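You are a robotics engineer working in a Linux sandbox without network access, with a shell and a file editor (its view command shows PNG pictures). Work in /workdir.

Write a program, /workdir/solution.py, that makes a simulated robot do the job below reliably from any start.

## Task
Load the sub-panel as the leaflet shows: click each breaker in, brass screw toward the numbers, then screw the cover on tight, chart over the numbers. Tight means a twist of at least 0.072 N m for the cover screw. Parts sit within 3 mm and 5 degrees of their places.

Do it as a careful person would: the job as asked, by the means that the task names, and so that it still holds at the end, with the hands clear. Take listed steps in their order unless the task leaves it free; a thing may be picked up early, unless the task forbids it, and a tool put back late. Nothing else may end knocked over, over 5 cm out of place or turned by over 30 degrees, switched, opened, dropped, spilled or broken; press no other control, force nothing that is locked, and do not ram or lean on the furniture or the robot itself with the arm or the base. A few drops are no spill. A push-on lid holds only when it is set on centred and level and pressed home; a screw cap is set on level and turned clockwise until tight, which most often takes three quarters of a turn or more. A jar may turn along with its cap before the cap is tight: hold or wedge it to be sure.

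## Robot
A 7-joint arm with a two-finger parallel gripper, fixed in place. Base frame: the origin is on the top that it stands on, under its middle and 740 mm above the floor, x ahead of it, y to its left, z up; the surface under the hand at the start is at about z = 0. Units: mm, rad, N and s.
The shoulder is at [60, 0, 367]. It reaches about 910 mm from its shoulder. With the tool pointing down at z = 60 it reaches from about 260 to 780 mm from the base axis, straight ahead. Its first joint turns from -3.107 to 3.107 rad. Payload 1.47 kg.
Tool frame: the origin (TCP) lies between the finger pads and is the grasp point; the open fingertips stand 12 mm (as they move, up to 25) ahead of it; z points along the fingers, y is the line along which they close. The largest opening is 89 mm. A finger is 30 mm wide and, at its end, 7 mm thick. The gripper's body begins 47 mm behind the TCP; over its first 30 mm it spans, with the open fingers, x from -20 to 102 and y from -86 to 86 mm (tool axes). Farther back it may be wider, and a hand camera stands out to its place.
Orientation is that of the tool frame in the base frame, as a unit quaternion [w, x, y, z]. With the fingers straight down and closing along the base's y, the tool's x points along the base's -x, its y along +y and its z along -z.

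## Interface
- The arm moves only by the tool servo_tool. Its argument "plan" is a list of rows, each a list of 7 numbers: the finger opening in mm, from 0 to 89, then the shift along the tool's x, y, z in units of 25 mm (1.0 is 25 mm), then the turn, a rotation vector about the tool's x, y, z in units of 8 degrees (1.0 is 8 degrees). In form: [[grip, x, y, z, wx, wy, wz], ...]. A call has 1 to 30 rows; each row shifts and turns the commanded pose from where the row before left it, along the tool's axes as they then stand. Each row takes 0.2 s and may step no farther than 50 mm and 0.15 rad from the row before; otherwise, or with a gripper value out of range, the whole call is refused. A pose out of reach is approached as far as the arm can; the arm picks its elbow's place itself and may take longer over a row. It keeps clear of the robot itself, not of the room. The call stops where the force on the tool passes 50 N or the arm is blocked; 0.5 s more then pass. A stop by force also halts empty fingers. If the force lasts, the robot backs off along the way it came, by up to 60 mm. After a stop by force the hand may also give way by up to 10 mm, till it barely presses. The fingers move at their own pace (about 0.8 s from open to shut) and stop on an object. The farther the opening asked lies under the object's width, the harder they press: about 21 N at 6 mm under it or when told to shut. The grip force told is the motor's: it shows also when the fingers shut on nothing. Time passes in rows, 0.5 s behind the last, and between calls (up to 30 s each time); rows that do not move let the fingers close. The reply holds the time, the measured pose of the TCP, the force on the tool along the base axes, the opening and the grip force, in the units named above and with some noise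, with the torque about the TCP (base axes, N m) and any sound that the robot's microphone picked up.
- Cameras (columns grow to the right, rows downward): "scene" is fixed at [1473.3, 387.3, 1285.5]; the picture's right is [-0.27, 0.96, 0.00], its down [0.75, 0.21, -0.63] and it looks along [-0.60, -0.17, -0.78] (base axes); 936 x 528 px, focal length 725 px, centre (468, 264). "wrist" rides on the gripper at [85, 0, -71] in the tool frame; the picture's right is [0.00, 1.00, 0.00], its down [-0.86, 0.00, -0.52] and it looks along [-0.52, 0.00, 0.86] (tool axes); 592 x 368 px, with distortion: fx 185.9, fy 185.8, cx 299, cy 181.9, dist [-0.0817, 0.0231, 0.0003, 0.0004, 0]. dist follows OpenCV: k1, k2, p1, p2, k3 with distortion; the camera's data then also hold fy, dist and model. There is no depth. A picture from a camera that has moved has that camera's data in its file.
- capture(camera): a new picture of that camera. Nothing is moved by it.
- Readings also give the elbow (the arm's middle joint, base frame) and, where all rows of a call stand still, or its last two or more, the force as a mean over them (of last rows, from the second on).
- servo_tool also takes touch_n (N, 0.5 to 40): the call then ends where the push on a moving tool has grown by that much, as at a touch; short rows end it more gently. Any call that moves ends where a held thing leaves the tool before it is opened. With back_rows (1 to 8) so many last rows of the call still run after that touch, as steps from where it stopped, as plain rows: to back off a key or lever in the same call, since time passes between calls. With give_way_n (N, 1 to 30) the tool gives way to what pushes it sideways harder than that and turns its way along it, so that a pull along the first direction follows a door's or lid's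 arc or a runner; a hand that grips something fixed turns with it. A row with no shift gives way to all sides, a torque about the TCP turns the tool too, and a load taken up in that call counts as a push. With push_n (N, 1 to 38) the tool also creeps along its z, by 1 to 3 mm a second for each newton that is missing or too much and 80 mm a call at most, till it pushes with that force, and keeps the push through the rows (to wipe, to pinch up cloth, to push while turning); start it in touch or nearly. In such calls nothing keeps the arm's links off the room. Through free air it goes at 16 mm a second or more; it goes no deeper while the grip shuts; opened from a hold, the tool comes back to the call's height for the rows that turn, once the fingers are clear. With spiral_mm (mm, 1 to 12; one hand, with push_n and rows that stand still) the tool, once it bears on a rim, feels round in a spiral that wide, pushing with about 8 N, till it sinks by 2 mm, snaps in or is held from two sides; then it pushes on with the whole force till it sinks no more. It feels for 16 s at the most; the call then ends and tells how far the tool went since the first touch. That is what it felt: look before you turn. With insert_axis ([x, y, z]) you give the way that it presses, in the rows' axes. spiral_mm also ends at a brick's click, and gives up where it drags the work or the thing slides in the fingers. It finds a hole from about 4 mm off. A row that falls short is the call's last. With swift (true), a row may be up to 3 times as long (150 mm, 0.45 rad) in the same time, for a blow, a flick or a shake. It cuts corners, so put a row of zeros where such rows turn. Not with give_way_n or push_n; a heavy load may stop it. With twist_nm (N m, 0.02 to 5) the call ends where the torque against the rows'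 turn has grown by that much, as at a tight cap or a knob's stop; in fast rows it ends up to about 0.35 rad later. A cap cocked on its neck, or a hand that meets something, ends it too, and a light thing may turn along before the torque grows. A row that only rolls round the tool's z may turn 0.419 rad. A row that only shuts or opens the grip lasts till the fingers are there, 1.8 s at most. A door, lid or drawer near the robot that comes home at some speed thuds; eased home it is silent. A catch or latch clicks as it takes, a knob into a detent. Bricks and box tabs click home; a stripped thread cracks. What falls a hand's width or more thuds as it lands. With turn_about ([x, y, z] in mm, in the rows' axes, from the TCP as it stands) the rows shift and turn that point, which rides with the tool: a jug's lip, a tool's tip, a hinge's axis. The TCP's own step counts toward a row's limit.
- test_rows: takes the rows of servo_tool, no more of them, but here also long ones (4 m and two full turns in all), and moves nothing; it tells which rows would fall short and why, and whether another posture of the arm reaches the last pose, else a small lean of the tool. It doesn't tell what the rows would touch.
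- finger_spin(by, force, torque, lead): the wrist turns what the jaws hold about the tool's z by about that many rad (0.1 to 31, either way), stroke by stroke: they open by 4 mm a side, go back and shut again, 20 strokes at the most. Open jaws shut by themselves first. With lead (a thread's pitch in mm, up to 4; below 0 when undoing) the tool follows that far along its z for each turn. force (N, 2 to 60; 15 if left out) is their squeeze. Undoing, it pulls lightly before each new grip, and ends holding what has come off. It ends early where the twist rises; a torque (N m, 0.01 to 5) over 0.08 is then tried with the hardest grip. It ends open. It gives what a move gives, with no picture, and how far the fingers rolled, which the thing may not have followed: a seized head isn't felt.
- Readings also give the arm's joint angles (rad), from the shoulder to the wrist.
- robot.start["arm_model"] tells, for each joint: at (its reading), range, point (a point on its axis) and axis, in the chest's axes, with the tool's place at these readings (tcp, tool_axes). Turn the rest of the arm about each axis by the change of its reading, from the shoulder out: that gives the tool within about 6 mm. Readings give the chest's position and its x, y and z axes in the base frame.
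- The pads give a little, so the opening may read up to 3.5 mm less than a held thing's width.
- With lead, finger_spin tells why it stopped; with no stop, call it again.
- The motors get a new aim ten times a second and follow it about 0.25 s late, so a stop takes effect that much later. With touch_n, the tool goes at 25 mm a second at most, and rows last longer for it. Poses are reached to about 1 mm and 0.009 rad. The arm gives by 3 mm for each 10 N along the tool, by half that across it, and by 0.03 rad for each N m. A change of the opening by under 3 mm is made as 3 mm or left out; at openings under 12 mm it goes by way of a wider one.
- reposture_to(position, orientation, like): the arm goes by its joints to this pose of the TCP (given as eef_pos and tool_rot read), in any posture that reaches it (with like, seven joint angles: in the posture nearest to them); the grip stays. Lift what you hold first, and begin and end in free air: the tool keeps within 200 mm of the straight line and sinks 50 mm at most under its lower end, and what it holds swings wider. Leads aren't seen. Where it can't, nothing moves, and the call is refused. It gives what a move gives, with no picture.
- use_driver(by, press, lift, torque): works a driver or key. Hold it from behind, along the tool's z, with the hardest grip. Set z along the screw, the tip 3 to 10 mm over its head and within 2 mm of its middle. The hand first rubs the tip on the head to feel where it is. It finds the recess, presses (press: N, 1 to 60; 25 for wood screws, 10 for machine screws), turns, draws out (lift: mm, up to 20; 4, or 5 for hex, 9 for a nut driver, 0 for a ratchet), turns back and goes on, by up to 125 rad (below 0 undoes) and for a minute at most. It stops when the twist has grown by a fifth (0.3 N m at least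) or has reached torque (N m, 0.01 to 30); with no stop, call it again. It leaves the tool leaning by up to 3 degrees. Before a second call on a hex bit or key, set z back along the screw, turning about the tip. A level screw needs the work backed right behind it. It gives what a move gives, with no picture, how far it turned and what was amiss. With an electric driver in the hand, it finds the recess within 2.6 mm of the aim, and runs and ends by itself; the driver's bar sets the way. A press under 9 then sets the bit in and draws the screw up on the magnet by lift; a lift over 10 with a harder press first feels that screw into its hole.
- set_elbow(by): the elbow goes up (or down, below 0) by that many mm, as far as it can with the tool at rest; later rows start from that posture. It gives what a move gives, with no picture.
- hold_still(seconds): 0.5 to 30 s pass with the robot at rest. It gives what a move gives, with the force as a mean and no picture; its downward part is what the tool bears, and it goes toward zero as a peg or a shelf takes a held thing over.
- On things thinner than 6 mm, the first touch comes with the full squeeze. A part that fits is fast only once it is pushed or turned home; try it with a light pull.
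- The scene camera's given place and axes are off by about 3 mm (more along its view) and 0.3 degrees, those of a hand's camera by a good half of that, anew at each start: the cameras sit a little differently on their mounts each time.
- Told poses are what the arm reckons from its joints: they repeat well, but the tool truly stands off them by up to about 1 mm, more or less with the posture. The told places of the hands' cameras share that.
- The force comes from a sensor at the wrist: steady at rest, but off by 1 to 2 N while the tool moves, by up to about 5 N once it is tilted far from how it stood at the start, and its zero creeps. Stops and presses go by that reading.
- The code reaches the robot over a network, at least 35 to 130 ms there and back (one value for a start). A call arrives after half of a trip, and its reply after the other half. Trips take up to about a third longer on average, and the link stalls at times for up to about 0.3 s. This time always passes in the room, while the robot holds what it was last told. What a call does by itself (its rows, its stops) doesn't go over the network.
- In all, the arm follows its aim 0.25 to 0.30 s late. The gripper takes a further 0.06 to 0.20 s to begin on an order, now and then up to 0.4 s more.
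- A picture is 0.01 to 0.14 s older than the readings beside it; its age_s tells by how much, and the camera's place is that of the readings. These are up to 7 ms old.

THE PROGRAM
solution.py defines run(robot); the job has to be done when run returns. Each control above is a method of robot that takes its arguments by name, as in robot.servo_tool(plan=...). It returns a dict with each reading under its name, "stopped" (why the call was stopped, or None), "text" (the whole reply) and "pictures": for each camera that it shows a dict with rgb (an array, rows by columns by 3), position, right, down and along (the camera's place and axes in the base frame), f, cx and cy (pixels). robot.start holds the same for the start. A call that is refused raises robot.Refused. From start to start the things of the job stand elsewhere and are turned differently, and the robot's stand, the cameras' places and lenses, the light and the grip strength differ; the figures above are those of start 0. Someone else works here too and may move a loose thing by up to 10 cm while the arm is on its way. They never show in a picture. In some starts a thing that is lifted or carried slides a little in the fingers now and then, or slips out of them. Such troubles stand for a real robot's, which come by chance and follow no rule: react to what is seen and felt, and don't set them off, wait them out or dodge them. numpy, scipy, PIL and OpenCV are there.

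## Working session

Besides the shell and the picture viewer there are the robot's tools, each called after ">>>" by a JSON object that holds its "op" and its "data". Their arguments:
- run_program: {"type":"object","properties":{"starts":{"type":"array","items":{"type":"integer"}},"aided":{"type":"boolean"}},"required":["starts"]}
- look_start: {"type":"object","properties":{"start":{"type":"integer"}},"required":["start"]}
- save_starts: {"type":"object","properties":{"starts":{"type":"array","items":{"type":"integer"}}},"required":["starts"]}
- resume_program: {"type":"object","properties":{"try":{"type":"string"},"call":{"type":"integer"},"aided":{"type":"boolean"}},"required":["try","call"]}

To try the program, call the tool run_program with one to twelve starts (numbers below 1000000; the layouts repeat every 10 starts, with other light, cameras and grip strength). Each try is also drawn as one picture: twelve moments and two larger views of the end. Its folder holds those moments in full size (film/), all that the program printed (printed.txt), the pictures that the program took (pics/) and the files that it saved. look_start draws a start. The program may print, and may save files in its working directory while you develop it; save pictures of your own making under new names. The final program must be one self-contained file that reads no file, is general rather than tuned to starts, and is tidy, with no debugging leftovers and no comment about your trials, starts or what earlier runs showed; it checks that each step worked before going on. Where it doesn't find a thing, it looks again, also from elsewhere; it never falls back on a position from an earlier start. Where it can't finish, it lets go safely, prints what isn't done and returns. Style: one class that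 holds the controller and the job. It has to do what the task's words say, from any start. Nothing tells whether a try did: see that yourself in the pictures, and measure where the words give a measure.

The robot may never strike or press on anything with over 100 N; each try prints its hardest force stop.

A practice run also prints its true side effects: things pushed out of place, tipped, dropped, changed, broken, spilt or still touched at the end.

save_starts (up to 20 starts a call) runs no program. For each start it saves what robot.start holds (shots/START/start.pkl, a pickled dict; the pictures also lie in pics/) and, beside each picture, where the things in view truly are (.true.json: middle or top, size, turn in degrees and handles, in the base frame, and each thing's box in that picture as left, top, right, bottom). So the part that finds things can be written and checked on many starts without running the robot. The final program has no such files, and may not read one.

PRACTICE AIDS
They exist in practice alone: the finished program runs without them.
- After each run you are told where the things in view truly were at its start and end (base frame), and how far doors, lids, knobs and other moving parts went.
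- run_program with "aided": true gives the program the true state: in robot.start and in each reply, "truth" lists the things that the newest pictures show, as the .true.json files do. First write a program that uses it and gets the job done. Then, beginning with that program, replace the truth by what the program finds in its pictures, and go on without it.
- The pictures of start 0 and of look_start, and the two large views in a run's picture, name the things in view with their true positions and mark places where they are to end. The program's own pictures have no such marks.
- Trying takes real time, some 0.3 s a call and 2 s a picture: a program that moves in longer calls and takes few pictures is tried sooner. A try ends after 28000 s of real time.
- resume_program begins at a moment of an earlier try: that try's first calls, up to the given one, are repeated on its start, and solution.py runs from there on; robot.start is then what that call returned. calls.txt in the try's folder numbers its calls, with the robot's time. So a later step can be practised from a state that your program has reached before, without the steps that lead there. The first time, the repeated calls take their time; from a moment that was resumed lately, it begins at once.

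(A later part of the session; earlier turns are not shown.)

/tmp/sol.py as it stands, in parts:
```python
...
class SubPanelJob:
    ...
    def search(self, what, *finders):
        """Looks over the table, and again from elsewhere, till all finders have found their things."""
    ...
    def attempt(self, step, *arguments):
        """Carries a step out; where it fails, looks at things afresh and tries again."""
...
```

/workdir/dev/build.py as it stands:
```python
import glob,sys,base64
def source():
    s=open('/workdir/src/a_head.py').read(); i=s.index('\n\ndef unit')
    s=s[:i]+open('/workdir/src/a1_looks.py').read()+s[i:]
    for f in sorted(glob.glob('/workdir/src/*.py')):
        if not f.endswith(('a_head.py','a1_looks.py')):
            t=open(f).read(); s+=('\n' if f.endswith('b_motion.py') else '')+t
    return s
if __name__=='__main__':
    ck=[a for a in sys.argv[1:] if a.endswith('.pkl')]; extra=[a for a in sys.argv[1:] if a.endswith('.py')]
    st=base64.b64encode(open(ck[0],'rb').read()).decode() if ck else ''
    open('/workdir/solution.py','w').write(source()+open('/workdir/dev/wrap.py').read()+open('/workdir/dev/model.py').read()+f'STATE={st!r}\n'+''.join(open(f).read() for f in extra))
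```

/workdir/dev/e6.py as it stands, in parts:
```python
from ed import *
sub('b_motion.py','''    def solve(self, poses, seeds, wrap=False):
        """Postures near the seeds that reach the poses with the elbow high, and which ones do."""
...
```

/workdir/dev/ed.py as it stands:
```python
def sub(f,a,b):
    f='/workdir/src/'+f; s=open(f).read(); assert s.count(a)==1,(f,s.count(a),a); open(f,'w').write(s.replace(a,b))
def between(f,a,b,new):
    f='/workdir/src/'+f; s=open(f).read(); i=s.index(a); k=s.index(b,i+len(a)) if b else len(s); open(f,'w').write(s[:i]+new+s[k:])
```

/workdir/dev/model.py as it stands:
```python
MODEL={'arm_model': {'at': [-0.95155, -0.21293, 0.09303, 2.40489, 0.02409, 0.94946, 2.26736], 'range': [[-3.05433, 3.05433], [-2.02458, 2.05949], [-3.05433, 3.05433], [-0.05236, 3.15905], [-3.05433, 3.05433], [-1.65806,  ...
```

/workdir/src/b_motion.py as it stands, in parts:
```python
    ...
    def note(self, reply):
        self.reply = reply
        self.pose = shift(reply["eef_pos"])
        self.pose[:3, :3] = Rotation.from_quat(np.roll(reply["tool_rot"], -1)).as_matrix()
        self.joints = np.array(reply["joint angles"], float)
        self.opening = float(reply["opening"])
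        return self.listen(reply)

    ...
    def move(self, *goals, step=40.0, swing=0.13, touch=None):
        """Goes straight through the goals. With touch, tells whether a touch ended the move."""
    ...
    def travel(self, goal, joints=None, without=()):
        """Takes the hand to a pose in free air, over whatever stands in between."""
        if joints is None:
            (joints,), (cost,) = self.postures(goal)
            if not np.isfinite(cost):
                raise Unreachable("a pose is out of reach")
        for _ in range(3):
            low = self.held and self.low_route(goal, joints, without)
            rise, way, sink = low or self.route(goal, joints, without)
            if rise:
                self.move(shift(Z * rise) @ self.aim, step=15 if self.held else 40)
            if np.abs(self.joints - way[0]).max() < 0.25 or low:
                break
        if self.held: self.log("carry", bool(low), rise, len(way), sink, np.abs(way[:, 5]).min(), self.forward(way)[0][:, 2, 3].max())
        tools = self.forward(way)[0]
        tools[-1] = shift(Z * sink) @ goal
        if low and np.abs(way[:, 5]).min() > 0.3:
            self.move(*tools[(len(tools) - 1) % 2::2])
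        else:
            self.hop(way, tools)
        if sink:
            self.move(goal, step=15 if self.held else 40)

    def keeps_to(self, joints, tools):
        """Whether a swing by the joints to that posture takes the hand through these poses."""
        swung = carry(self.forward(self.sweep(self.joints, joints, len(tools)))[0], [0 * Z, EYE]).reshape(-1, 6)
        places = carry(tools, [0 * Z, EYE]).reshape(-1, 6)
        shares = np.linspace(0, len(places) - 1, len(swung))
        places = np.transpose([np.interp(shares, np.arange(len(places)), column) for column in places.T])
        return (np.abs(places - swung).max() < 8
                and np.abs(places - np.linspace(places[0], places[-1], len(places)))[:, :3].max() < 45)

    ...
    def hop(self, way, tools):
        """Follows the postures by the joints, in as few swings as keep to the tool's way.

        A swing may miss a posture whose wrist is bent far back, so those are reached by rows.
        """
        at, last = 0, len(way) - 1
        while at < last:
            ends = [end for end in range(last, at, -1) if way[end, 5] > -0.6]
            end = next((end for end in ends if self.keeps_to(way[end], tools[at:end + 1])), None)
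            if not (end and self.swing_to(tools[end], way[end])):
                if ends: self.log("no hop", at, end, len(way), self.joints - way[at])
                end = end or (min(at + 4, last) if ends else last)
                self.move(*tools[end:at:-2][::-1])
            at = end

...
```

>>> {"op": "run_program", "data": {"starts": [120,121,122,123,124,125,126,127,128,129], "aided": true}}

```text
start 120: the program ran to its end; ended at 1743 s after 976 calls; force stops 0; side effects: none; picture: runs/054_start120/film.png
truly, at the start (base frame, mm): grey sub-panel middle [605.0, 89.0, 33.0], turned 45.0 degrees; sub-panel cover middle [741.0, 437.0, 29.0], turned 119.0 degrees; twenty amp breaker middle [294.0, -316.0, 12.0], turned -46.0 degrees; ground fault breaker middle [362.0, -12.0, 12.0], turned 56.0 degrees; ground fault breaker middle [339.0, 141.0, 12.0], turned 40.0 degrees; fifteen amp breaker middle [460.0, 206.0, 12.0], turned 157.0 degrees; twenty amp breaker middle [530.0, -163.0, 12.0], turned 58.0 degrees; fifteen amp breaker middle [357.0, -209.0, 12.0], turned -41.0 degrees; ground fault breaker middle [185.0, -74.0, 37.0], turned -30.0 degrees; fifteen amp breaker middle [268.0, 62.0, 12.0], turned 53.0 degrees; twenty amp breaker middle [463.0, -264.0, 12.0], turned 166.0 degrees; fifteen amp breaker middle [343.0, -111.0, 37.0], turned 43.0 degrees; cover screw middle [436.0, -345.0, 4.0], turned -75.0 degrees; cover screw middle [408.0, 82.0, 4.0], turned 0.0 degrees
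truly, at the end (base frame, mm): grey sub-panel middle [605.0, 88.0, 33.0], turned 45.0 degrees; sub-panel cover middle [604.0, 88.0, 79.0], turned 45.0 degrees; twenty amp breaker middle [668.0, 151.0, 53.0], turned 45.0 degrees; ground fault breaker middle [560.0, 44.0, 53.0], turned 45.0 degrees; ground fault breaker middle [632.0, 115.0, 53.0], turned 45.0 degrees; fifteen amp breaker middle [614.0, 97.0, 53.0], turned 45.0 degrees; twenty amp breaker middle [596.0, 79.0, 53.0], turned 45.0 degrees; fifteen amp breaker middle [650.0, 133.0, 53.0], turned 45.0 degrees; ground fault breaker middle [542.0, 26.0, 53.0], turned 45.0 degrees; fifteen amp breaker middle [686.0, 169.0, 53.0], turned 45.0 degrees; twenty amp breaker middle [524.0, 8.0, 53.0], turned 45.0 degrees; fifteen amp breaker middle [578.0, 62.0, 53.0], turned 45.0 degrees; cover screw middle [670.0, 23.0, 63.0], turned -146.0 degrees
The sub-panel is loaded and its cover is screwed on tight.
filled 10 calls 975

start 121: the program ran to its end; ended at 1951 s after 1118 calls; force stops 0; side effects: none; picture: runs/054_start121/film.png
truly, at the start (base frame, mm): grey sub-panel middle [576.0, 122.0, 33.0], turned 45.0 degrees; sub-panel cover middle [741.0, 464.0, 29.0], turned 154.0 degrees; twenty amp breaker middle [301.0, -309.0, 12.0], turned 114.0 degrees; ground fault breaker middle [335.0, 136.0, 12.0], turned -14.0 degrees; ground fault breaker middle [459.0, -141.0, 12.0], turned -6.0 degrees; fifteen amp breaker middle [295.0, 29.0, 12.0], turned -134.0 degrees; twenty amp breaker middle [294.0, -142.0, 12.0], turned -121.0 degrees; fifteen amp breaker middle [501.0, -211.0, 12.0], turned -21.0 degrees; ground fault breaker middle [379.0, -45.0, 12.0], turned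 98.0 degrees; fifteen amp breaker middle [407.0, 221.0, 12.0], turned -42.0 degrees; twenty amp breaker middle [434.0, -279.0, 12.0], turned 157.0 degrees; fifteen amp breaker middle [207.0, -191.0, 12.0], turned -160.0 degrees; cover screw middle [260.0, -248.0, 4.0], turned -46.0 degrees; cover screw middle [227.0, 121.0, 4.0], turned 38.0 degrees; leaflet middle [278.0, 366.0, 133.0], turned 42.0 degrees
truly, at the end (base frame, mm): grey sub-panel middle [576.0, 122.0, 33.0], turned 45.0 degrees; sub-panel cover middle [576.0, 122.0, 79.0], turned 45.0 degrees; twenty amp breaker middle [495.0, 41.0, 53.0], turned 45.0 degrees; ground fault breaker middle [603.0, 149.0, 53.0], turned 45.0 degrees; ground fault breaker middle [531.0, 77.0, 53.0], turned 45.0 degrees; fifteen amp breaker middle [549.0, 95.0, 53.0], turned 45.0 degrees; twenty amp breaker middle [567.0, 113.0, 53.0], turned 45.0 degrees; fifteen amp breaker middle [621.0, 167.0, 53.0], turned 45.0 degrees; ground fault breaker middle [513.0, 59.0, 53.0], turned 45.0 degrees; fifteen amp breaker middle [657.0, 203.0, 53.0], turned 45.0 degrees; twenty amp breaker middle [639.0, 185.0, 53.0], turned 45.0 degrees; fifteen amp breaker middle [585.0, 131.0, 53.0], turned 45.0 degrees
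The sub-panel is loaded and its cover is screwed on tight.
filled 10 calls 1117

start 122: the program ran to its end; ended at 1666 s after 952 calls; force stops 0; side effects: none; picture: runs/054_start122/film.png
truly, at the start (base frame, mm): grey sub-panel middle [534.0, -184.0, 33.0], turned 95.0 degrees; sub-panel cover middle [895.0, -140.0, 26.0], turned -66.0 degrees; twenty amp breaker middle [3.0, -406.0, 12.0], turned 94.0 degrees; ground fault breaker middle [131.0, -453.0, 12.0], turned -86.0 degrees; ground fault breaker middle [331.0, -164.0, 12.0], turned -37.0 degrees; fifteen amp breaker middle [201.0, -141.0, 37.0], turned 0.0 degrees; twenty amp breaker middle [196.0, -43.0, 12.0], turned 3.0 degrees; fifteen amp breaker middle [217.0, -337.0, 12.0], turned 174.0 degrees; ground fault breaker middle [211.0, -234.0, 12.0], turned 177.0 degrees; fifteen amp breaker middle [331.0, -282.0, 12.0], turned 125.0 degrees; twenty amp breaker middle [107.0, -329.0, 37.0], turned 91.0 degrees; fifteen amp breaker middle [295.0, -401.0, 12.0], turned 2.0 degrees; cross screwdriver middle [473.0, -404.0, 15.0], turned 7.0 degrees; leaflet middle [379.0, 129.0, 133.0], turned 0.0 degrees
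truly, at the end (base frame, mm): grey sub-panel middle [534.0, -184.0, 33.0], turned 95.0 degrees; sub-panel cover middle [534.0, -183.0, 79.0], turned 95.0 degrees; twenty amp breaker middle [535.0, -197.0, 53.0], turned 95.0 degrees; ground fault breaker middle [540.0, -247.0, 53.0], turned 95.0 degrees; ground fault breaker middle [531.0, -146.0, 53.0], turned 95.0 degrees; fifteen amp breaker middle [537.0, -222.0, 53.0], turned 95.0 degrees; twenty amp breaker middle [526.0, -95.0, 53.0], turned 95.0 degrees; fifteen amp breaker middle [529.0, -121.0, 53.0], turned 95.0 degrees; ground fault breaker middle [542.0, -273.0, 53.0], turned 95.0 degrees; fifteen amp breaker middle [524.0, -70.0, 53.0], turned 95.0 degrees; twenty amp breaker middle [544.0, -298.0, 53.0], turned 95.0 degrees; fifteen amp breaker middle [533.0, -171.0, 53.0], turned 95.0 degrees; cover screw middle [626.0, -176.0, 63.0], turned 20.0 degrees; cross screwdriver middle [473.0, -404.0, 15.0], turned 6.0 degrees
The sub-panel is loaded and its cover is screwed on tight.
filled 10 calls 950

start 123: the program ran to its end; ended at 2009 s after 1148 calls; force stops 0; side effects: none; picture: runs/054_start123/film.png
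truly, at the start (base frame, mm): grey sub-panel middle [605.0, 18.0, 33.0], turned 45.0 degrees; sub-panel cover middle [812.0, 270.0, 29.0], turned -58.0 degrees; twenty amp breaker middle [510.0, -275.0, 12.0], turned -71.0 degrees; ground fault breaker middle [326.0, -431.0, 12.0], turned -120.0 degrees; ground fault breaker middle [354.0, -70.0, 12.0], turned -60.0 degrees; fifteen amp breaker middle [216.0, -258.0, 37.0], turned 130.0 degrees; twenty amp breaker middle [440.0, 138.0, 12.0], turned 77.0 degrees; fifteen amp breaker middle [289.0, -316.0, 12.0], turned -51.0 degrees; ground fault breaker middle [444.0, -151.0, 12.0], turned -24.0 degrees; fifteen amp breaker middle [339.0, 62.0, 12.0], turned 105.0 degrees; twenty amp breaker middle [450.0, -382.0, 12.0], turned -84.0 degrees; fifteen amp breaker middle [326.0, -214.0, 12.0], turned -38.0 degrees; cover screw middle [360.0, -275.0, 4.0], turned 46.0 degrees; cover screw middle [397.0, 5.0, 4.0], turned -72.0 degrees
truly, at the end (base frame, mm): grey sub-panel middle [605.0, 18.0, 33.0], turned 45.0 degrees; sub-panel cover middle [606.0, 18.0, 79.0], turned 45.0 degrees; twenty amp breaker middle [524.0, -63.0, 53.0], turned 45.0 degrees; ground fault breaker middle [542.0, -45.0, 53.0], turned 45.0 degrees; ground fault breaker middle [560.0, -27.0, 53.0], turned 45.0 degrees; fifteen amp breaker middle [578.0, -9.0, 53.0], turned 45.0 degrees; twenty amp breaker middle [668.0, 81.0, 53.0], turned 45.0 degrees; fifteen amp breaker middle [650.0, 63.0, 53.0], turned 45.0 degrees; ground fault breaker middle [632.0, 45.0, 53.0], turned 45.0 degrees; fifteen amp breaker middle [614.0, 27.0, 53.0], turned 45.0 degrees; twenty amp breaker middle [596.0, 9.0, 53.0], turned 45.0 degrees; fifteen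 amp breaker middle [686.0, 99.0, 53.0], turned 45.0 degrees; cover screw middle [670.0, -47.0, 63.0], turned -148.0 degrees
The sub-panel is loaded and its cover is screwed on tight.
filled 10 calls 1148

start 124: the program ran to its end; ended at 1806 s after 984 calls; force stops 0; side effects: none; picture: runs/054_start124/film.png
truly, at the start (base frame, mm): grey sub-panel middle [573.0, 119.0, 33.0], turned 44.0 degrees; sub-panel cover middle [756.0, 476.0, 29.0], turned 44.0 degrees; twenty amp breaker middle [357.0, -172.0, 12.0], turned -21.0 degrees; ground fault breaker middle [260.0, 35.0, 12.0], turned -55.0 degrees; ground fault breaker middle [213.0, -181.0, 12.0], turned 135.0 degrees; fifteen amp breaker middle [545.0, -181.0, 12.0], turned 171.0 degrees; twenty amp breaker middle [465.0, -92.0, 12.0], turned -134.0 degrees; fifteen amp breaker middle [437.0, -143.0, 37.0], turned 43.0 degrees; ground fault breaker middle [472.0, 278.0, 12.0], turned 179.0 degrees; fifteen amp breaker middle [380.0, -20.0, 12.0], turned -93.0 degrees; twenty amp breaker middle [256.0, -293.0, 12.0], turned 67.0 degrees; fifteen amp breaker middle [295.0, -83.0, 12.0], turned -115.0 degrees; cover screw middle [320.0, -161.0, 4.0], turned 163.0 degrees; cover screw middle [323.0, 156.0, 4.0], turned -24.0 degrees; leaflet middle [347.0, 430.0, 133.0], turned 50.0 degrees; cross screwdriver middle [699.0, 13.0, 15.0], turned 55.0 degrees
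truly, at the end (base frame, mm): grey sub-panel middle [574.0, 119.0, 33.0], turned 44.0 degrees; sub-panel cover middle [573.0, 119.0, 79.0], turned 44.0 degrees; twenty amp breaker middle [638.0, 180.0, 53.0], turned 44.0 degrees; ground fault breaker middle [528.0, 75.0, 53.0], turned 44.0 degrees; ground fault breaker middle [509.0, 57.0, 53.0], turned 44.0 degrees; fifteen amp breaker middle [583.0, 128.0, 53.0], turned 44.0 degrees; twenty amp breaker middle [565.0, 110.0, 53.0], turned 44.0 degrees; fifteen amp breaker middle [546.0, 93.0, 53.0], turned 44.0 degrees; ground fault breaker middle [601.0, 145.0, 53.0], turned 44.0 degrees; fifteen amp breaker middle [656.0, 198.0, 53.0], turned 44.0 degrees; twenty amp breaker middle [491.0, 40.0, 53.0], turned 44.0 degrees; fifteen amp breaker middle [620.0, 163.0, 53.0], turned 44.0 degrees; cover screw middle [637.0, 52.0, 63.0], turned -121.0 degrees
The sub-panel is loaded and its cover is screwed on tight.
filled 10 calls 982

start 125: the program ran to its end; ended at 2162 s after 1229 calls; force stops 0; side effects: none; picture: runs/054_start125/film.png
truly, at the start (base frame, mm): grey sub-panel middle [605.0, 18.0, 33.0], turned 45.0 degrees; sub-panel cover middle [749.0, 326.0, 29.0], turned -46.0 degrees; twenty amp breaker middle [352.0, -429.0, 12.0], turned -29.0 degrees; ground fault breaker middle [348.0, -80.0, 12.0], turned 35.0 degrees; ground fault breaker middle [523.0, -220.0, 12.0], turned -58.0 degrees; fifteen amp breaker middle [365.0, 57.0, 12.0], turned -159.0 degrees; twenty amp breaker middle [473.0, -348.0, 12.0], turned -48.0 degrees; fifteen amp breaker middle [281.0, -356.0, 12.0], turned 49.0 degrees; ground fault breaker middle [564.0, 250.0, 12.0], turned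 46.0 degrees; fifteen amp breaker middle [489.0, 187.0, 12.0], turned 54.0 degrees; twenty amp breaker middle [429.0, -272.0, 12.0], turned 132.0 degrees; fifteen amp breaker middle [349.0, -241.0, 12.0], turned 121.0 degrees; cover screw middle [413.0, 87.0, 4.0], turned -174.0 degrees; cross screwdriver middle [682.0, -121.0, 15.0], turned 38.0 degrees
truly, at the end (base frame, mm): grey sub-panel middle [605.0, 18.0, 33.0], turned 45.0 degrees; sub-panel cover middle [605.0, 17.0, 79.0], turned 45.0 degrees; twenty amp breaker middle [524.0, -63.0, 53.0], turned 45.0 degrees; ground fault breaker middle [542.0, -45.0, 53.0], turned 45.0 degrees; ground fault breaker middle [632.0, 45.0, 53.0], turned 45.0 degrees; fifteen amp breaker middle [686.0, 99.0, 53.0], turned 45.0 degrees; twenty amp breaker middle [596.0, 9.0, 53.0], turned 45.0 degrees; fifteen amp breaker middle [578.0, -9.0, 53.0], turned 45.0 degrees; ground fault breaker middle [560.0, -27.0, 53.0], turned 45.0 degrees; fifteen amp breaker middle [650.0, 63.0, 53.0], turned 45.0 degrees; twenty amp breaker middle [668.0, 81.0, 53.0], turned 45.0 degrees; fifteen amp breaker middle [614.0, 27.0, 53.0], turned 45.0 degrees; cover screw middle [670.0, -47.0, 63.0], turned 153.0 degrees; cross screwdriver middle [682.0, -121.0, 15.0], turned 38.0 degrees
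The sub-panel is loaded and its cover is screwed on tight.
filled 10 calls 1229

start 126: the program ran to its end; ended at 2050 s after 1144 calls; force stops 0; side effects: none; picture: runs/054_start126/film.png
truly, at the start (base frame, mm): grey sub-panel middle [603.0, 31.0, 33.0], turned 43.0 degrees; sub-panel cover middle [792.0, 365.0, 29.0], turned 153.0 degrees; twenty amp breaker middle [512.0, -278.0, 12.0], turned 16.0 degrees; ground fault breaker middle [246.0, -252.0, 12.0], turned 144.0 degrees; ground fault breaker middle [477.0, -163.0, 37.0], turned 119.0 degrees; fifteen amp breaker middle [338.0, 26.0, 12.0], turned 94.0 degrees; twenty amp breaker middle [349.0, -464.0, 12.0], turned 53.0 degrees; fifteen amp breaker middle [417.0, -108.0, 12.0], turned 35.0 degrees; ground fault breaker middle [503.0, 195.0, 12.0], turned -75.0 degrees; fifteen amp breaker middle [217.0, -49.0, 12.0], turned -95.0 degrees; twenty amp breaker middle [444.0, -358.0, 12.0], turned -11.0 degrees; fifteen amp breaker middle [390.0, -231.0, 12.0], turned 121.0 degrees; cover screw middle [325.0, -375.0, 4.0], turned 61.0 degrees; cover screw middle [314.0, -174.0, 4.0], turned 130.0 degrees; leaflet middle [320.0, 269.0, 133.0], turned 41.0 degrees; cross screwdriver middle [700.0, -116.0, 15.0], turned 59.0 degrees
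truly, at the end (base frame, mm): grey sub-panel middle [603.0, 31.0, 33.0], turned 43.0 degrees; sub-panel cover middle [602.0, 31.0, 79.0], turned 43.0 degrees; twenty amp breaker middle [668.0, 92.0, 53.0], turned 43.0 degrees; ground fault breaker middle [557.0, -12.0, 53.0], turned 43.0 degrees; ground fault breaker middle [538.0, -29.0, 53.0], turned 43.0 degrees; fifteen amp breaker middle [613.0, 40.0, 53.0], turned 43.0 degrees; twenty amp breaker middle [594.0, 23.0, 53.0], turned 43.0 degrees; fifteen amp breaker middle [650.0, 75.0, 53.0], turned 43.0 degrees; ground fault breaker middle [631.0, 57.0, 53.0], turned 43.0 degrees; fifteen amp breaker middle [687.0, 109.0, 53.0], turned 43.0 degrees; twenty amp breaker middle [520.0, -47.0, 53.0], turned 43.0 degrees; fifteen amp breaker middle [575.0, 5.0, 53.0], turned 43.0 degrees; cover screw middle [666.0, -36.0, 63.0], turned -166.0 degrees
The sub-panel is loaded and its cover is screwed on tight.
filled 10 calls 1144

start 127: the program ran to its end; ended at 2022 s after 1158 calls; force stops 0; side effects: none; picture: runs/054_start127/film.png
truly, at the start (base frame, mm): grey sub-panel middle [600.0, 30.0, 33.0], turned 42.0 degrees; sub-panel cover middle [833.0, 232.0, 29.0], turned 131.0 degrees; twenty amp breaker middle [439.0, -351.0, 12.0], turned 99.0 degrees; ground fault breaker middle [294.0, -276.0, 37.0], turned 50.0 degrees; ground fault breaker middle [547.0, -203.0, 37.0], turned 52.0 degrees; fifteen amp breaker middle [442.0, -145.0, 12.0], turned 36.0 degrees; twenty amp breaker middle [279.0, 20.0, 12.0], turned 52.0 degrees; fifteen amp breaker middle [472.0, -249.0, 37.0], turned 43.0 degrees; ground fault breaker middle [531.0, 241.0, 12.0], turned -11.0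 degrees; fifteen amp breaker middle [263.0, -323.0, 12.0], turned 52.0 degrees; twenty amp breaker middle [538.0, -301.0, 12.0], turned 13.0 degrees; fifteen amp breaker middle [346.0, -197.0, 12.0], turned -85.0 degrees; cover screw middle [413.0, 58.0, 4.0], turned -159.0 degrees; cover screw middle [333.0, -363.0, 4.0], turned -164.0 degrees; leaflet middle [305.0, 271.0, 133.0], turned 46.0 degrees; cross screwdriver middle [673.0, -111.0, 15.0], turned 42.0 degrees
truly, at the end (base frame, mm): grey sub-panel middle [601.0, 30.0, 33.0], turned 42.0 degrees; sub-panel cover middle [600.0, 30.0, 79.0], turned 42.0 degrees; twenty amp breaker middle [516.0, -47.0, 53.0], turned 42.0 degrees; ground fault breaker middle [629.0, 56.0, 53.0], turned 43.0 degrees; ground fault breaker middle [535.0, -30.0, 53.0], turned 42.0 degrees; fifteen amp breaker middle [685.0, 107.0, 53.0], turned 42.0 degrees; twenty amp breaker middle [667.0, 90.0, 53.0], turned 42.0 degrees; fifteen amp breaker middle [573.0, 4.0, 53.0], turned 42.0 degrees; ground fault breaker middle [554.0, -13.0, 53.0], turned 42.0 degrees; fifteen amp breaker middle [610.0, 38.0, 53.0], turned 42.0 degrees; twenty amp breaker middle [591.0, 21.0, 53.0], turned 42.0 degrees; fifteen amp breaker middle [648.0, 73.0, 53.0], turned 42.0 degrees; cover screw middle [663.0, -38.0, 63.0], turned -134.0 degrees; cross screwdriver middle [675.0, -111.0, 15.0], turned 42.0 degrees
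The sub-panel is loaded and its cover is screwed on tight.
filled 10 calls 1157

start 128: the program ran to its end; ended at 1933 s after 1066 calls; force stops 0; side effects: none; picture: runs/054_start128/film.png
truly, at the start (base frame, mm): grey sub-panel middle [614.0, 119.0, 33.0], turned -44.0 degrees; sub-panel cover middle [817.0, 369.0, 28.0], turned -69.0 degrees; twenty amp breaker middle [360.0, -431.0, 12.0], turned 105.0 degrees; ground fault breaker middle [576.0, -258.0, 12.0], turned -72.0 degrees; ground fault breaker middle [343.0, -240.0, 12.0], turned -86.0 degrees; fifteen amp breaker middle [292.0, -51.0, 37.0], turned 24.0 degrees; twenty amp breaker middle [447.0, -358.0, 12.0], turned 43.0 degrees; fifteen amp breaker middle [511.0, -253.0, 12.0], turned 107.0 degrees; ground fault breaker middle [248.0, -330.0, 12.0], turned -123.0 degrees; fifteen amp breaker middle [425.0, -138.0, 12.0], turned 16.0 degrees; twenty amp breaker middle [568.0, -82.0, 12.0], turned -42.0 degrees; fifteen amp breaker middle [474.0, 6.0, 12.0], turned 76.0 degrees; cover screw middle [345.0, 104.0, 4.0], turned -150.0 degrees; cover screw middle [532.0, -163.0, 3.0], turned 178.0 degrees; leaflet middle [291.0, 239.0, 133.0], turned 49.0 degrees
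truly, at the end (base frame, mm): grey sub-panel middle [615.0, 118.0, 33.0], turned -44.0 degrees; sub-panel cover middle [614.0, 119.0, 79.0], turned -44.0 degrees; twenty amp breaker middle [606.0, 127.0, 53.0], turned -44.0 degrees; ground fault breaker middle [642.0, 92.0, 53.0], turned -44.0 degrees; ground fault breaker middle [551.0, 180.0, 53.0], turned -44.0 degrees; fifteen amp breaker middle [587.0, 145.0, 53.0], turned -44.0 degrees; twenty amp breaker middle [532.0, 198.0, 53.0], turned -44.0 degrees; fifteen amp breaker middle [661.0, 75.0, 53.0], turned -44.0 degrees; ground fault breaker middle [569.0, 162.0, 53.0], turned -44.0 degrees; fifteen amp breaker middle [697.0, 39.0, 53.0], turned -44.0 degrees; twenty amp breaker middle [679.0, 57.0, 53.0], turned -44.0 degrees; fifteen amp breaker middle [624.0, 110.0, 53.0], turned -44.0 degrees; cover screw middle [679.0, 185.0, 63.0], turned 100.0 degrees
The sub-panel is loaded and its cover is screwed on tight.
filled 10 calls 1064

start 129: the program ran to its end; ended at 2061 s after 1155 calls; force stops 0; side effects: none; picture: runs/054_start129/film.png
truly, at the start (base frame, mm): grey sub-panel middle [534.0, 88.0, 33.0], turned 45.0 degrees; sub-panel cover middle [795.0, 377.0, 26.0], turned 123.0 degrees; twenty amp breaker middle [278.0, -340.0, 12.0], turned -122.0 degrees; ground fault breaker middle [128.0, -190.0, 12.0], turned -123.0 degrees; ground fault breaker middle [518.0, -191.0, 12.0], turned 81.0 degrees; fifteen amp breaker middle [305.0, -200.0, 12.0], turned -133.0 degrees; twenty amp breaker middle [298.0, -41.0, 12.0], turned -81.0 degrees; fifteen amp breaker middle [339.0, 128.0, 12.0], turned -48.0 degrees; ground fault breaker middle [195.0, 42.0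, 12.0], turned -98.0 degrees; fifteen amp breaker middle [452.0, 252.0, 12.0], turned 133.0 degrees; twenty amp breaker middle [431.0, -264.0, 12.0], turned 112.0 degrees; fifteen amp breaker middle [398.0, -104.0, 12.0], turned 147.0 degrees; cover screw middle [391.0, -201.0, 4.0], turned 32.0 degrees; cover screw middle [220.0, -209.0, 4.0], turned -87.0 degrees; leaflet middle [311.0, 388.0, 133.0], turned 42.0 degrees
truly, at the end (base frame, mm): grey sub-panel middle [534.0, 89.0, 33.0], turned 45.0 degrees; sub-panel cover middle [534.0, 89.0, 79.0], turned 45.0 degrees; twenty amp breaker middle [453.0, 8.0, 53.0], turned 45.0 degrees; ground fault breaker middle [489.0, 44.0, 53.0], turned 45.0 degrees; ground fault breaker middle [471.0, 26.0, 53.0], turned 45.0 degrees; fifteen amp breaker middle [507.0, 62.0, 53.0], turned 45.0 degrees; twenty amp breaker middle [597.0, 151.0, 53.0], turned 45.0 degrees; fifteen amp breaker middle [543.0, 98.0, 53.0], turned 45.0 degrees; ground fault breaker middle [561.0, 115.0, 53.0], turned 45.0 degrees; fifteen amp breaker middle [579.0, 133.0, 53.0], turned 45.0 degrees; twenty amp breaker middle [525.0, 80.0, 53.0], turned 45.0 degrees; fifteen amp breaker middle [615.0, 169.0, 53.0], turned 45.0 degrees; cover screw middle [599.0, 23.0, 63.0], turned -149.0 degrees
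The sub-panel is loaded and its cover is screwed on tight.
filled 10 calls 1154
```

```bash
cd /workdir/dev; for d in ../runs/054*; do echo "$(basename $d): pops $(grep -c pop $d/trace.txt); $(grep SETBACK $d/log.txt | sed 's/t[0-9]* SETBACK//; s/the arm was stopped.*left the tool.*/slip/' | cut -c1-50 | tr '\n' ';')"; done; grep -h "twists" ../runs/054_start12[15]/log.txt | cut -c1-200; grep -h "carry False" ../runs/05[34]*/log.txt
```

```text
054_start120: pops 0; 
054_start121: pops 0; 
054_start122: pops 0; 
054_start123: pops 1; 1083  something lies in the way;
054_start124: pops 0; 257  a breaker is not where it was;
054_start125: pops 0; 114  slip;333  slip;374  something lies in the way;431  slip;433  slip;
054_start126: pops 0; 195  the fingers met something;307  the fingers met something;378  a breaker is not where it was;
054_start127: pops 0; 273  no yellow breaker is in sight;726  the fingers shut on the wrong width;
054_start128: pops 1; 87  slip;569  slip;
054_start129: pops 0; 319  the arm was stopped: stopped in row 5: the ar;
1047 t1845 twists 108.0 0.06 [ 0.25 -0.48  0.34] [ 0.   -0.03 -0.02 -0.03  0.03  0.01  0.01 -0.01  0.01  0.01 -0.    0.03  0.14  0.15  0.21  0.24] [510.48 186.24  69.02] None
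1068 t1879 twists 48.0 0.06 [ 0.04 -0.85  1.38] [ 0.   -0.01  0.02  0.04  0.03  0.12  0.17  0.21] [643.16  55.16  69.07] None
1098 t1954 twists 160.0 0.07 [ 0.23  0.83 -2.64] [ 0.    0.    0.   -0.01 -0.05 -0.02  0.01  0.    0.03  0.02  0.01 -0.    0.   -0.01  0.03  0.02  0.04  0.02  0.06  0.05  0.03] [539.43  81.34  68.9 ] 
1129 t2003 twists 160.0 0.07 [ 0.14  0.73 -2.41] [0.   0.02 0.01 0.04 0.05 0.05 0.03 0.03 0.06 0.04 0.03 0.03 0.03 0.03 0.03 0.03 0.04 0.04 0.01 0.01 0.03] [543.84  84.08  68.62] None
1149 t2046 twists 48.0 0.07 [ 0.47  1.02 -2.82] [0.   0.   0.05 0.06 0.08 0.15 0.22 0.23] [540.95  84.09  68.51] None
1183 t2100 twists 76.0 0.08 [ 0.39  0.91 -2.85] [0.   0.   0.03 0.02 0.02 0.01 0.01 0.02 0.11 0.14 0.17 0.23] [673.05 -48.69  68.62] None
1028 t1900 carry False 130.0 44 80.0 0.01 330.42
450 t736 carry False 80.0 34 130.0 0.0 229.46
347 t549 carry False 80.0 34 80.0 0.02 177.8
462 t726 carry False 130.0 32 80.0 0.01 180.88
92 t163 carry False 80.0 33 130.0 0.02 229.44
317 t510 carry False 130.0 46 80.0 0.01 190.34
1010 t1786 carry False 130.0 44 80.0 0.01 331.02
239 t373 carry False 80.0 30 130.0 0.02 229.38
145 t246 carry False 260.0 71 340.0 0.01 437.52
516 t847 carry False 80.0 35 130.0 0.02 229.88
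86 t159 carry False 80.0 32 130.0 0.0 230.18
633 t1012 carry False 80.0 35 130.0 0.02 229.51
833 t1327 carry False 80.0 59 80.0 0.26 201.98
```

```bash
cd /workdir/runs; grep -B6 -A4 "SETBACK" 054_start129/log.txt | cut -c1-220; sed -n 314,322p 054_start129/trace.txt | cut -c1-330; echo; grep -B5 -A12 "SETBACK" 054_start123/log.txt | cut -c1-170; echo;  grep -B3 -A8 "no yellow" 054_start127/log.txt | cut -c1-150
```

```text
302 t503 held 0.86 [-1.85  1.23  0.51]
305 t508 down -2.02
310 t514 inspect blue on end 0.96 0.7 [0.3  0.26 0.  ]
310 t514 inspect blue lying 0.95 0.23 [-1.82 -1.25  0.  ]
310 t514 set upright 55.0 75 [549.49 372.66]
317 t528 carry True 20.0 75 0.0 0.59 105.33
319 t536 SETBACK the arm was stopped: stopped in row 5: the arm was blocked (forearm on something outside); the commanded pose is now the measured one
322 t539 carry True 24.0 31 0.0 0.04 135.43
332 t552 down 0.1
356 t580 again 0.87 [ 1.71 -0.71  0.  ]
356 t580 again 0.78 [0.11 0.15 0.52]
314 servo_tool {'plan': (4, [-0.0, -0.0, 45.0], 86.0), 'touch_n': 5} t=523.2 eef_pos=[447.3, 254.5, 27.1] ft_force=[0.1, -0.2, 0.6] torque=[-0.01, 0.0, 0.0] opening=86.5 q [0.34 0.74 0.03 1.98 0.77 0.83 0.56]
315 servo_tool {'plan': (1, [0.0, 0.0, 0.0], 86.0)} t=524.0 eef_pos=[447.6, 254.3, 27.3] ft_force=[0.1, -0.2, 0.6] torque=[-0.01, 0.0, 0.0] opening=86.5 q [0.34 0.74 0.03 1.98 0.77 0.83 0.56]
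316 servo_tool {'plan': (1, [0.0, 0.0, 0.0], 0.0)} t=525.9 eef_pos=[447.7, 254.2, 27.4] ft_force=[0.3, -0.2, 0.5] torque=[0.0, 0.04, 0.01] opening=75.2 q [0.34 0.74 0.03 1.98 0.77 0.83 0.56]
317 servo_tool {'plan': (2, [-11.5, 0.0, -16.4], 0.0)} t=527.7 eef_pos=[447.3, 254.1, 46.6] ft_force=[0.1, -0.1, -0.6] torque=[-0.04, 0.0, 0.0] opening=75.2 q [0.34 0.69 0.03 2.   0.75 0.86 0.58]
318 servo_tool {'plan': (30, [30.1, -85.9, -48.3], 0.0)} t=534.3 eef_pos=[512.2, 345.0, 97.7] ft_force=[0.1, -0.1, -0.6] torque=[0.02, 0.08, -0.01] opening=75.2 q [ 1.78  1.11 -1.11  2.15 -0.86 -0.13  1.98]
319 servo_tool {'plan': (8, [-14.9, -17.8, 47.6], 0.0)} t=535.8 eef_pos=[525.6, 357.3, 72.5] ft_force=[1.8, -3.2, -2.3] torque=[0.15, 0.09, 0.21] opening=75.2 stopped=stopped in row 5: the arm was blocked (forearm on something outside); the commanded pose is now the measured one q [ 1.84  1.57 -1.26  2.14 -0.63 -0.59  2.05]
320 hold_still {'seconds': 0.5} t=536.9 eef_pos=[523.0, 359.1, 73.2] ft_force=[0.6, 0.1, -0.7] torque=[-0.02, 0.13, -0.02] opening=75.2 q [ 1.85  1.55 -1.26  2.14 -0.65 -0.56  2.06]
321 servo_tool {'plan': (2, [19.2, 1.7, -14.3], 0.0)} t=538.3 eef_pos=[522.9, 359.1, 96.9] ft_force=[0.4, 0.3, -0.7] torque=[-0.03, 0.1, -0.04] opening=75.2 q [ 1.85  1.48 -1.28  2.17 -0.69 -0.56  2.03]
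322 hold_still {'seconds': 0.5} t=539.3 eef_pos=[523.0, 359.2, 96.8] ft_force=[0.4, 0.0, -0.6] torque=[-0.01, 0.11, -0.01] opening=75.2 q [ 1.85  1.48 -1.28  2.17 -0.69 -0.56  2.03]

1053 t1876 recess 6 -0.3 [-1.64  5.11  2.5 ]
1070 t1898 twists 104.0 0.02 [-2.88 -0.49  0.56] [ 0.   -0.01 -0.01 -0.01 -0.01 -0.02 -0.02 -0.04 -0.03 -0.05  0.04  0.06  0.15  0.19  0.25] [673.55 -47.86  68.35] None
1073 t1902 CHECKPOINT 1073 stage 19
1073 t1902 carry True 0.0 93 4.0 0.62 247.49
1083 t1923 down 10.76
1083 t1923 SETBACK something lies in the way
1085 t1925 carry True 20.0 6 1.0 1.09 49.69
1090 t1930 down 11.56
1118 t1961 again 0.8 [ 0.68 -0.13  0.  ]
1118 t1961 again 0.94 [ 0.95 -0.31  0.1 ]
1118 t1961 breakers 0 of 0
1122 t1969 driver 0.78 [-2.14 -0.5  -0.17] [ 550.71 -249.79   14.98]
1122 t1969 shift 31.8 [ 0.32  0.23 -0.92] [222.13  15.8   15.53]
1137 t1996 down 0.1
1144 t2004 driver 0.73 [ 0.29 -1.89  0.01] [712.69 -94.39  14.99]
1144 t2004 CHECKPOINT 1144 stage 20
1148 t2009 END 959.77 96.7

269 t444 touch [ 0.57  0.18 -5.45]
270 t446 push [ 0.21  0.5  -0.26] [-14.8  -7.   25.2] snap
273 t450 CHECKPOINT 273 stage 7
273 t450 SETBACK no yellow breaker is in sight
294 t473 again 0.92 [1.34 0.42 0.  ]
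294 t473 again 0.86 [ 0.1  -0.1  -0.07]
294 t473 stray head yellow 0.9910804 [ 310. -243.   43.]
306 t497 stray yellow [10857.73 10845.81 10845.22 10807.97 10805.5  10796.88 10788.4  10780.76]
306 t497 breakers 4 of 4
309 t511 set upright 30.0 42 [ 293.64 -340.45]
316 t524 carry True 20.0 20 0.0 0.01 104.07
321 t529 held 0.45 [ 0.91 -0.11 -3.51]
```

```bash
cd /workdir/runs; cat > /workdir/dev/t27.py <<'EOF'
import glob,re,numpy as np
for d in sorted(glob.glob('/workdir/runs/04[67]_*')+glob.glob('/workdir/runs/05[3-9]_*')):
    prev=None; out=[]
    for l in open(d+'/trace.txt'):
        m=re.search(r' q \[([^]]*)\]',l)
        if not m: continue
        q=np.array(m.group(1).split(),float)
        if len(q)<7: continue
        if prev is not None and abs(q[2])>0.6 and abs(prev[2])<=0.6:
            w=l.split(); out.append(f"{w[0]}:{w[1][:4]}{w[3] if w[1].startswith('servo') else ''} q3={q[2]} q2={q[1]}")
        prev=q
    if out: print(d[-12:],' | '.join(out))
EOF
python3 /workdir/dev/t27.py | cut -c1-260
```

```text
/046_start80 43:serv(30, q3=-0.67 q2=0.84 | 544:serv(30, q3=-0.75 q2=0.99 | 565:serv(21, q3=0.67 q2=0.83 | 948:serv(30, q3=1.06 q2=1.39 | 1006:fing q3=-0.66 q2=0.64 | 1025:serv(1, q3=-0.67 q2=0.58 | 1239:serv(14, q3=-0.64 q2=0.67
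/046_start81 44:serv(30, q3=0.65 q2=0.91 | 307:serv(27, q3=0.8 q2=0.6 | 435:serv(30, q3=-0.69 q2=1.0 | 822:serv(1, q3=-0.62 q2=0.52 | 843:fing q3=-1.14 q2=0.98
/046_start82 197:repo q3=-0.68 q2=0.11 | 630:serv(30, q3=0.62 q2=1.05 | 978:fing q3=-0.82 q2=0.52 | 999:fing q3=-0.8 q2=0.51 | 1053:fing q3=-0.61 q2=0.85
/046_start83 219:serv(24, q3=0.62 q2=0.39 | 233:serv(5, q3=0.61 q2=0.43 | 489:repo q3=0.67 q2=0.26 | 777:fing q3=-0.62 q2=0.58 | 799:fing q3=-0.61 q2=0.57 | 870:fing q3=-0.94 q2=1.09
/046_start84 46:serv(2, q3=0.62 q2=0.64 | 293:serv(28, q3=0.68 q2=1.12 | 452:serv(29, q3=0.62 q2=0.66 | 827:serv(1, q3=-0.62 q2=0.52
/046_start85 262:serv(19, q3=0.74 q2=0.56 | 311:serv(30, q3=-0.69 q2=0.59 | 326:serv(5, q3=-0.67 q2=0.63 | 488:serv(30, q3=0.71 q2=1.03 | 791:fing q3=-0.65 q2=0.58
/046_start86 111:serv(30, q3=-0.67 q2=0.86 | 157:serv(26, q3=-0.69 q2=0.94 | 550:serv(21, q3=0.68 q2=0.79 | 594:serv(1, q3=-0.62 q2=0.62 | 914:fing q3=-0.62 q2=0.58
/046_start87 53:serv(30, q3=0.65 q2=1.12 | 1021:serv(19, q3=0.72 q2=0.6 | 1599:fing q3=-0.62 q2=0.58
/046_start88 147:serv(30, q3=0.85 q2=0.44 | 197:serv(25, q3=0.64 q2=0.5 | 211:serv(5, q3=0.61 q2=0.54 | 250:serv(27, q3=-0.67 q2=1.08 | 974:fing q3=-0.61 q2=0.59 | 996:fing q3=-0.62 q2=0.6
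/046_start89 83:serv(5, q3=0.66 q2=0.92 | 184:serv(28, q3=0.63 q2=0.75 | 202:serv(7, q3=0.62 q2=0.15 | 315:serv(27, q3=-0.61 q2=0.87 | 463:serv(26, q3=-0.62 q2=0.44 | 476:serv(5, q3=-0.62 q2=0.48 | 984:serv(30, q3=-0.74 q2=0.82 | 1329:fing q3=-0.62 q2=0.45 | 1
/047_start90 43:serv(30, q3=-0.66 q2=0.84 | 171:serv(30, q3=0.72 q2=0.44 | 184:serv(5, q3=0.68 q2=0.47 | 409:serv(30, q3=0.62 q2=0.74 | 419:serv(5, q3=0.61 q2=0.77 | 898:serv(16, q3=0.71 q2=1.19 | 947:fing q3=-0.62 q2=0.62
/047_start91 43:serv(30, q3=0.67 q2=0.94 | 709:serv(30, q3=-0.68 q2=1.04 | 771:serv(30, q3=-0.74 q2=0.77 | 1055:serv(1, q3=-0.64 q2=0.52
/047_start92 166:repo q3=-0.62 q2=0.11 | 392:serv(30, q3=-0.62 q2=0.63 | 542:serv(30, q3=0.61 q2=0.8 | 623:serv(30, q3=0.63 q2=1.05 | 921:fing q3=-0.81 q2=0.5 | 945:fing q3=-0.82 q2=0.52 | 999:fing q3=-0.64 q2=0.85 | 1110:serv(14, q3=-0.61 q2=0.88
/047_start93 477:repo q3=-0.78 q2=0.23 | 869:fing q3=-0.63 q2=0.58
/047_start94 54:serv(30, q3=0.62 q2=0.65 | 196:serv(2, q3=0.61 q2=0.9 | 204:serv(1, q3=0.61 q2=0.73 | 544:serv(30, q3=-0.68 q2=0.81 | 987:fing q3=-0.61 q2=0.57 | 1006:serv(1, q3=-0.61 q2=0.51
/047_start95 269:serv(9, q3=0.64 q2=0.52 | 319:serv(30, q3=-0.68 q2=0.59 | 330:serv(5, q3=-0.67 q2=0.63 | 461:serv(27, q3=-0.7 q2=1.0 | 772:fing q3=-0.63 q2=0.59
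/047_start96 111:serv(29, q3=-0.69 q2=0.69 | 154:serv(26, q3=-0.68 q2=0.93 | 195:serv(30, q3=0.64 q2=0.99 | 216:serv(9, q3=0.64 q2=0.51 | 300:serv(24, q3=0.61 q2=0.85 | 308:serv(1, q3=0.62 q2=0.8 | 827:serv(30, q3=1.08 q2=1.32 | 903:fing q3=-0.7 q2=0.61 | 1107
/047_start97 52:serv(30, q3=0.63 q2=1.13 | 266:serv(19, q3=0.76 q2=0.62 | 340:serv(23, q3=0.61 q2=0.62 | 904:fing q3=-0.62 q2=0.58 | 924:serv(1, q3=-0.66 q2=0.54
/047_start98 72:serv(29, q3=0.63 q2=1.21 | 189:serv(23, q3=0.61 q2=0.49 | 275:serv(27, q3=0.83 q2=0.68 | 411:serv(23, q3=-0.65 q2=1.08 | 553:serv(3, q3=0.62 q2=0.85 | 567:serv(5, q3=0.62 q2=0.9 | 875:fing q3=-0.62 q2=0.59
/047_start99 180:serv(28, q3=0.63 q2=0.76 | 198:serv(7, q3=0.63 q2=0.16 | 421:serv(26, q3=-0.62 q2=0.44 | 848:fing q3=-0.61 q2=0.45 | 900:serv(1, q3=-0.62 q2=0.65 | 918:fing q3=-0.61 q2=0.72
053_start110 47:serv(30, q3=-0.66 q2=0.83 | 364:serv(3, q3=-0.65 q2=1.06 | 405:repo q3=0.63 q2=0.12 | 410:serv(2, q3=0.64 q2=0.34 | 464:serv(30, q3=-0.61 q2=0.65 | 829:serv(23, q3=0.83 q2=0.78 | 966:serv(1, q3=-0.63 q2=0.56
053_start111 43:serv(30, q3=0.68 q2=0.93 | 372:serv(27, q3=0.8 q2=0.6 | 524:serv(28, q3=0.62 q2=0.74 | 857:serv(1, q3=-0.64 q2=0.52 | 876:serv(1, q3=-0.64 q2=0.53
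053_start112 66:serv(30, q3=-0.73 q2=0.75 | 517:serv(30, q3=0.63 q2=1.02 | 857:fing q3=-0.83 q2=0.53 | 909:fing q3=-0.62 q2=0.85 | 932:serv(1, q3=-0.62 q2=0.81 | 1060:serv(14, q3=-0.61 q2=0.88
053_start113 553:repo q3=-0.8 q2=0.24 | 825:fing q3=-0.62 q2=0.57
053_start114 56:serv(30, q3=0.64 q2=0.65 | 363:serv(29, q3=0.61 q2=1.0 | 536:serv(30, q3=-0.71 q2=0.83 | 903:fing q3=-0.62 q2=0.58 | 922:serv(1, q3=-0.62 q2=0.52
053_start115 544:serv(29, q3=-0.7 q2=1.09 | 634:serv(1, q3=0.61 q2=0.52 | 901:fing q3=-0.62 q2=0.57
053_start116 111:serv(30, q3=-0.66 q2=0.86 | 154:serv(26, q3=-0.67 q2=0.92 | 852:serv(30, q3=1.07 q2=1.3 | 907:fing q3=-0.65 q2=0.6 | 981:serv(1, q3=-0.61 q2=0.84
053_start117 53:serv(30, q3=0.66 q2=1.11 | 208:serv(30, q3=0.63 q2=0.83 | 228:serv(9, q3=0.62 q2=0.56 | 241:serv(5, q3=0.61 q2=0.58 | 286:serv(8, q3=0.82 q2=0.76 | 800:serv(1, q3=-0.64 q2=0.53
053_start118 112:serv(25, q3=0.65 q2=0.46 | 126:serv(5, q3=0.61 q2=0.5 | 161:serv(22, q3=0.61 q2=0.49 | 207:serv(27, q3=-0.64 q2=1.12 | 414:serv(24, q3=-0.64 q2=1.06 | 530:serv(3, q3=0.65 q2=0.86 | 544:serv(5, q3=0.62 q2=0.88 | 995:fing q3=-0.61 q2=0.59 | 1017
053_start119 96:serv(5, q3=0.66 q2=0.92 | 154:serv(28, q3=0.62 q2=0.74 | 395:serv(26, q3=-0.62 q2=0.44 | 553:serv(30, q3=-0.74 q2=0.83 | 824:fing q3=-0.61 q2=0.44 | 874:fing q3=-0.62 q2=0.71
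054_start120 42:serv(30, q3=-0.66 q2=0.83 | 673:serv(23, q3=0.84 q2=0.78 | 790:serv(1, q3=-0.64 q2=0.56
054_start121 44:serv(30, q3=0.69 q2=0.94 | 307:serv(25, q3=0.79 q2=0.59 | 445:serv(30, q3=-0.67 q2=1.0 | 846:fing q3=-0.62 q2=0.57 | 868:serv(1, q3=-0.62 q2=0.52
054_start122 160:repo q3=-0.62 q2=0.11 | 449:serv(29, q3=-0.7 q2=0.89 | 525:serv(30, q3=0.63 q2=1.02 | 778:fing q3=-0.83 q2=0.52 | 828:fing q3=-0.63 q2=0.86 | 942:serv(14, q3=-0.61 q2=0.88
054_start123 364:serv(2, q3=0.62 q2=0.21 | 465:repo q3=-0.78 q2=0.24 | 789:fing q3=-0.62 q2=0.57 | 988:serv(4, q3=-0.65 q2=0.44 | 1030:serv(4, q3=-0.63 q2=0.45
054_start124 45:serv(30, q3=0.63 q2=0.65 | 229:serv(1, q3=-0.61 q2=1.05 | 290:serv(29, q3=0.65 q2=1.12 | 431:serv(1, q3=0.61 q2=0.68 | 799:serv(1, q3=-0.62 q2=0.51 | 817:serv(1, q3=-0.62 q2=0.52
054_start125 235:serv(11, q3=0.65 q2=0.46 | 250:serv(5, q3=0.61 q2=0.48 | 410:serv(11, q3=0.64 q2=0.56 | 421:serv(5, q3=0.62 q2=0.6 | 510:serv(19, q3=0.7 q2=0.66 | 523:serv(5, q3=0.67 q2=0.68 | 591:serv(29, q3=0.72 q2=1.1 | 886:fing q3=-0.63 q2=0.57 | 908:fing
054_start126 135:serv(30, q3=0.82 q2=0.4 | 157:serv(26, q3=-0.67 q2=1.03 | 445:serv(30, q3=-0.61 q2=0.61 | 540:serv(21, q3=0.69 q2=0.8 | 554:serv(5, q3=0.65 q2=0.8 | 582:serv(30, q3=-0.64 q2=0.62 | 883:serv(30, q3=1.07 q2=1.3 | 952:fing q3=-0.64 q2=0.59 | 1003
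054_start127 53:serv(30, q3=0.66 q2=1.12 | 133:serv(2, q3=0.8 q2=0.9 | 147:serv(30, q3=-0.8 q2=0.43 | 259:serv(19, q3=0.74 q2=0.6 | 373:serv(4, q3=1.03 q2=0.61 | 921:fing q3=-0.63 q2=0.59 | 1125:serv(15, q3=-0.67 q2=0.59
054_start128 89:serv(3, q3=-1.26 q2=0.3 | 185:serv(30, q3=0.87 q2=0.5 | 236:serv(26, q3=-0.66 q2=1.11 | 456:serv(23, q3=-0.67 q2=1.04 | 913:fing q3=-0.62 q2=0.59 | 935:serv(1, q3=-0.68 q2=0.56
054_start129 92:serv(5, q3=0.66 q2=0.92 | 153:serv(28, q3=0.63 q2=0.76 | 171:serv(7, q3=0.64 q2=0.17 | 250:serv(27, q3=-0.61 q2=0.91 | 253:serv(1, q3=-0.61 q2=0.89 | 318:serv(30, q3=-1.11 q2=1.11 | 369:serv(2, q3=-0.65 q2=0.99 | 410:repo q3=-0.71 q2=0.3 | 414:
```

```bash
cd /workdir/dev; cat > e1.py <<'EOF'
from ed import *
sub('b_motion.py', """            self.move(*tools[(len(tools) - 1) % 2::2])
""", """            self.glide(tools[(len(tools) - 1) % 2::2])
""")
sub('b_motion.py', """                self.move(*tools[end:at:-2][::-1])
""", """                self.glide(tools[end:at:-2][::-1])
""")
sub('b_motion.py', """    def keeps_to(self""", """    def glide(self, tools):
        \"\"\"Goes through the poses by rows, and raises the elbow where these let it wander aside.\"\"\"
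        for stretch in np.array_split(tools, len(tools) // 11 + 1):
            self.move(*stretch)
            if abs(self.joints[2]) > 0.45:
                self.note(self.robot.set_elbow(by=150))

    def keeps_to(self""")
EOF
python3 e1.py; grep CHECKPOINT ../runs/054_start129/log.txt | head -8; cat > x5.py <<'EOF'

def experiment(j):
    for n in (j.filled + 1, j.filled + 2):
        j.attempt(j.load_slot, n)
EOF

```

```text
0 t0 CHECKPOINT 0 stage 0
33 t48 CHECKPOINT 33 stage 1
80 t138 CHECKPOINT 80 stage 2
125 t215 CHECKPOINT 125 stage 3
185 t326 CHECKPOINT 185 stage 4
240 t404 CHECKPOINT 240 stage 5
287 t472 CHECKPOINT 287 stage 6
405 t663 CHECKPOINT 405 stage 7
```

```bash
cd /workdir/dev; python3 build.py ../runs/054_start129/ck_287.pkl x5.py
```

```text
(no output)
```

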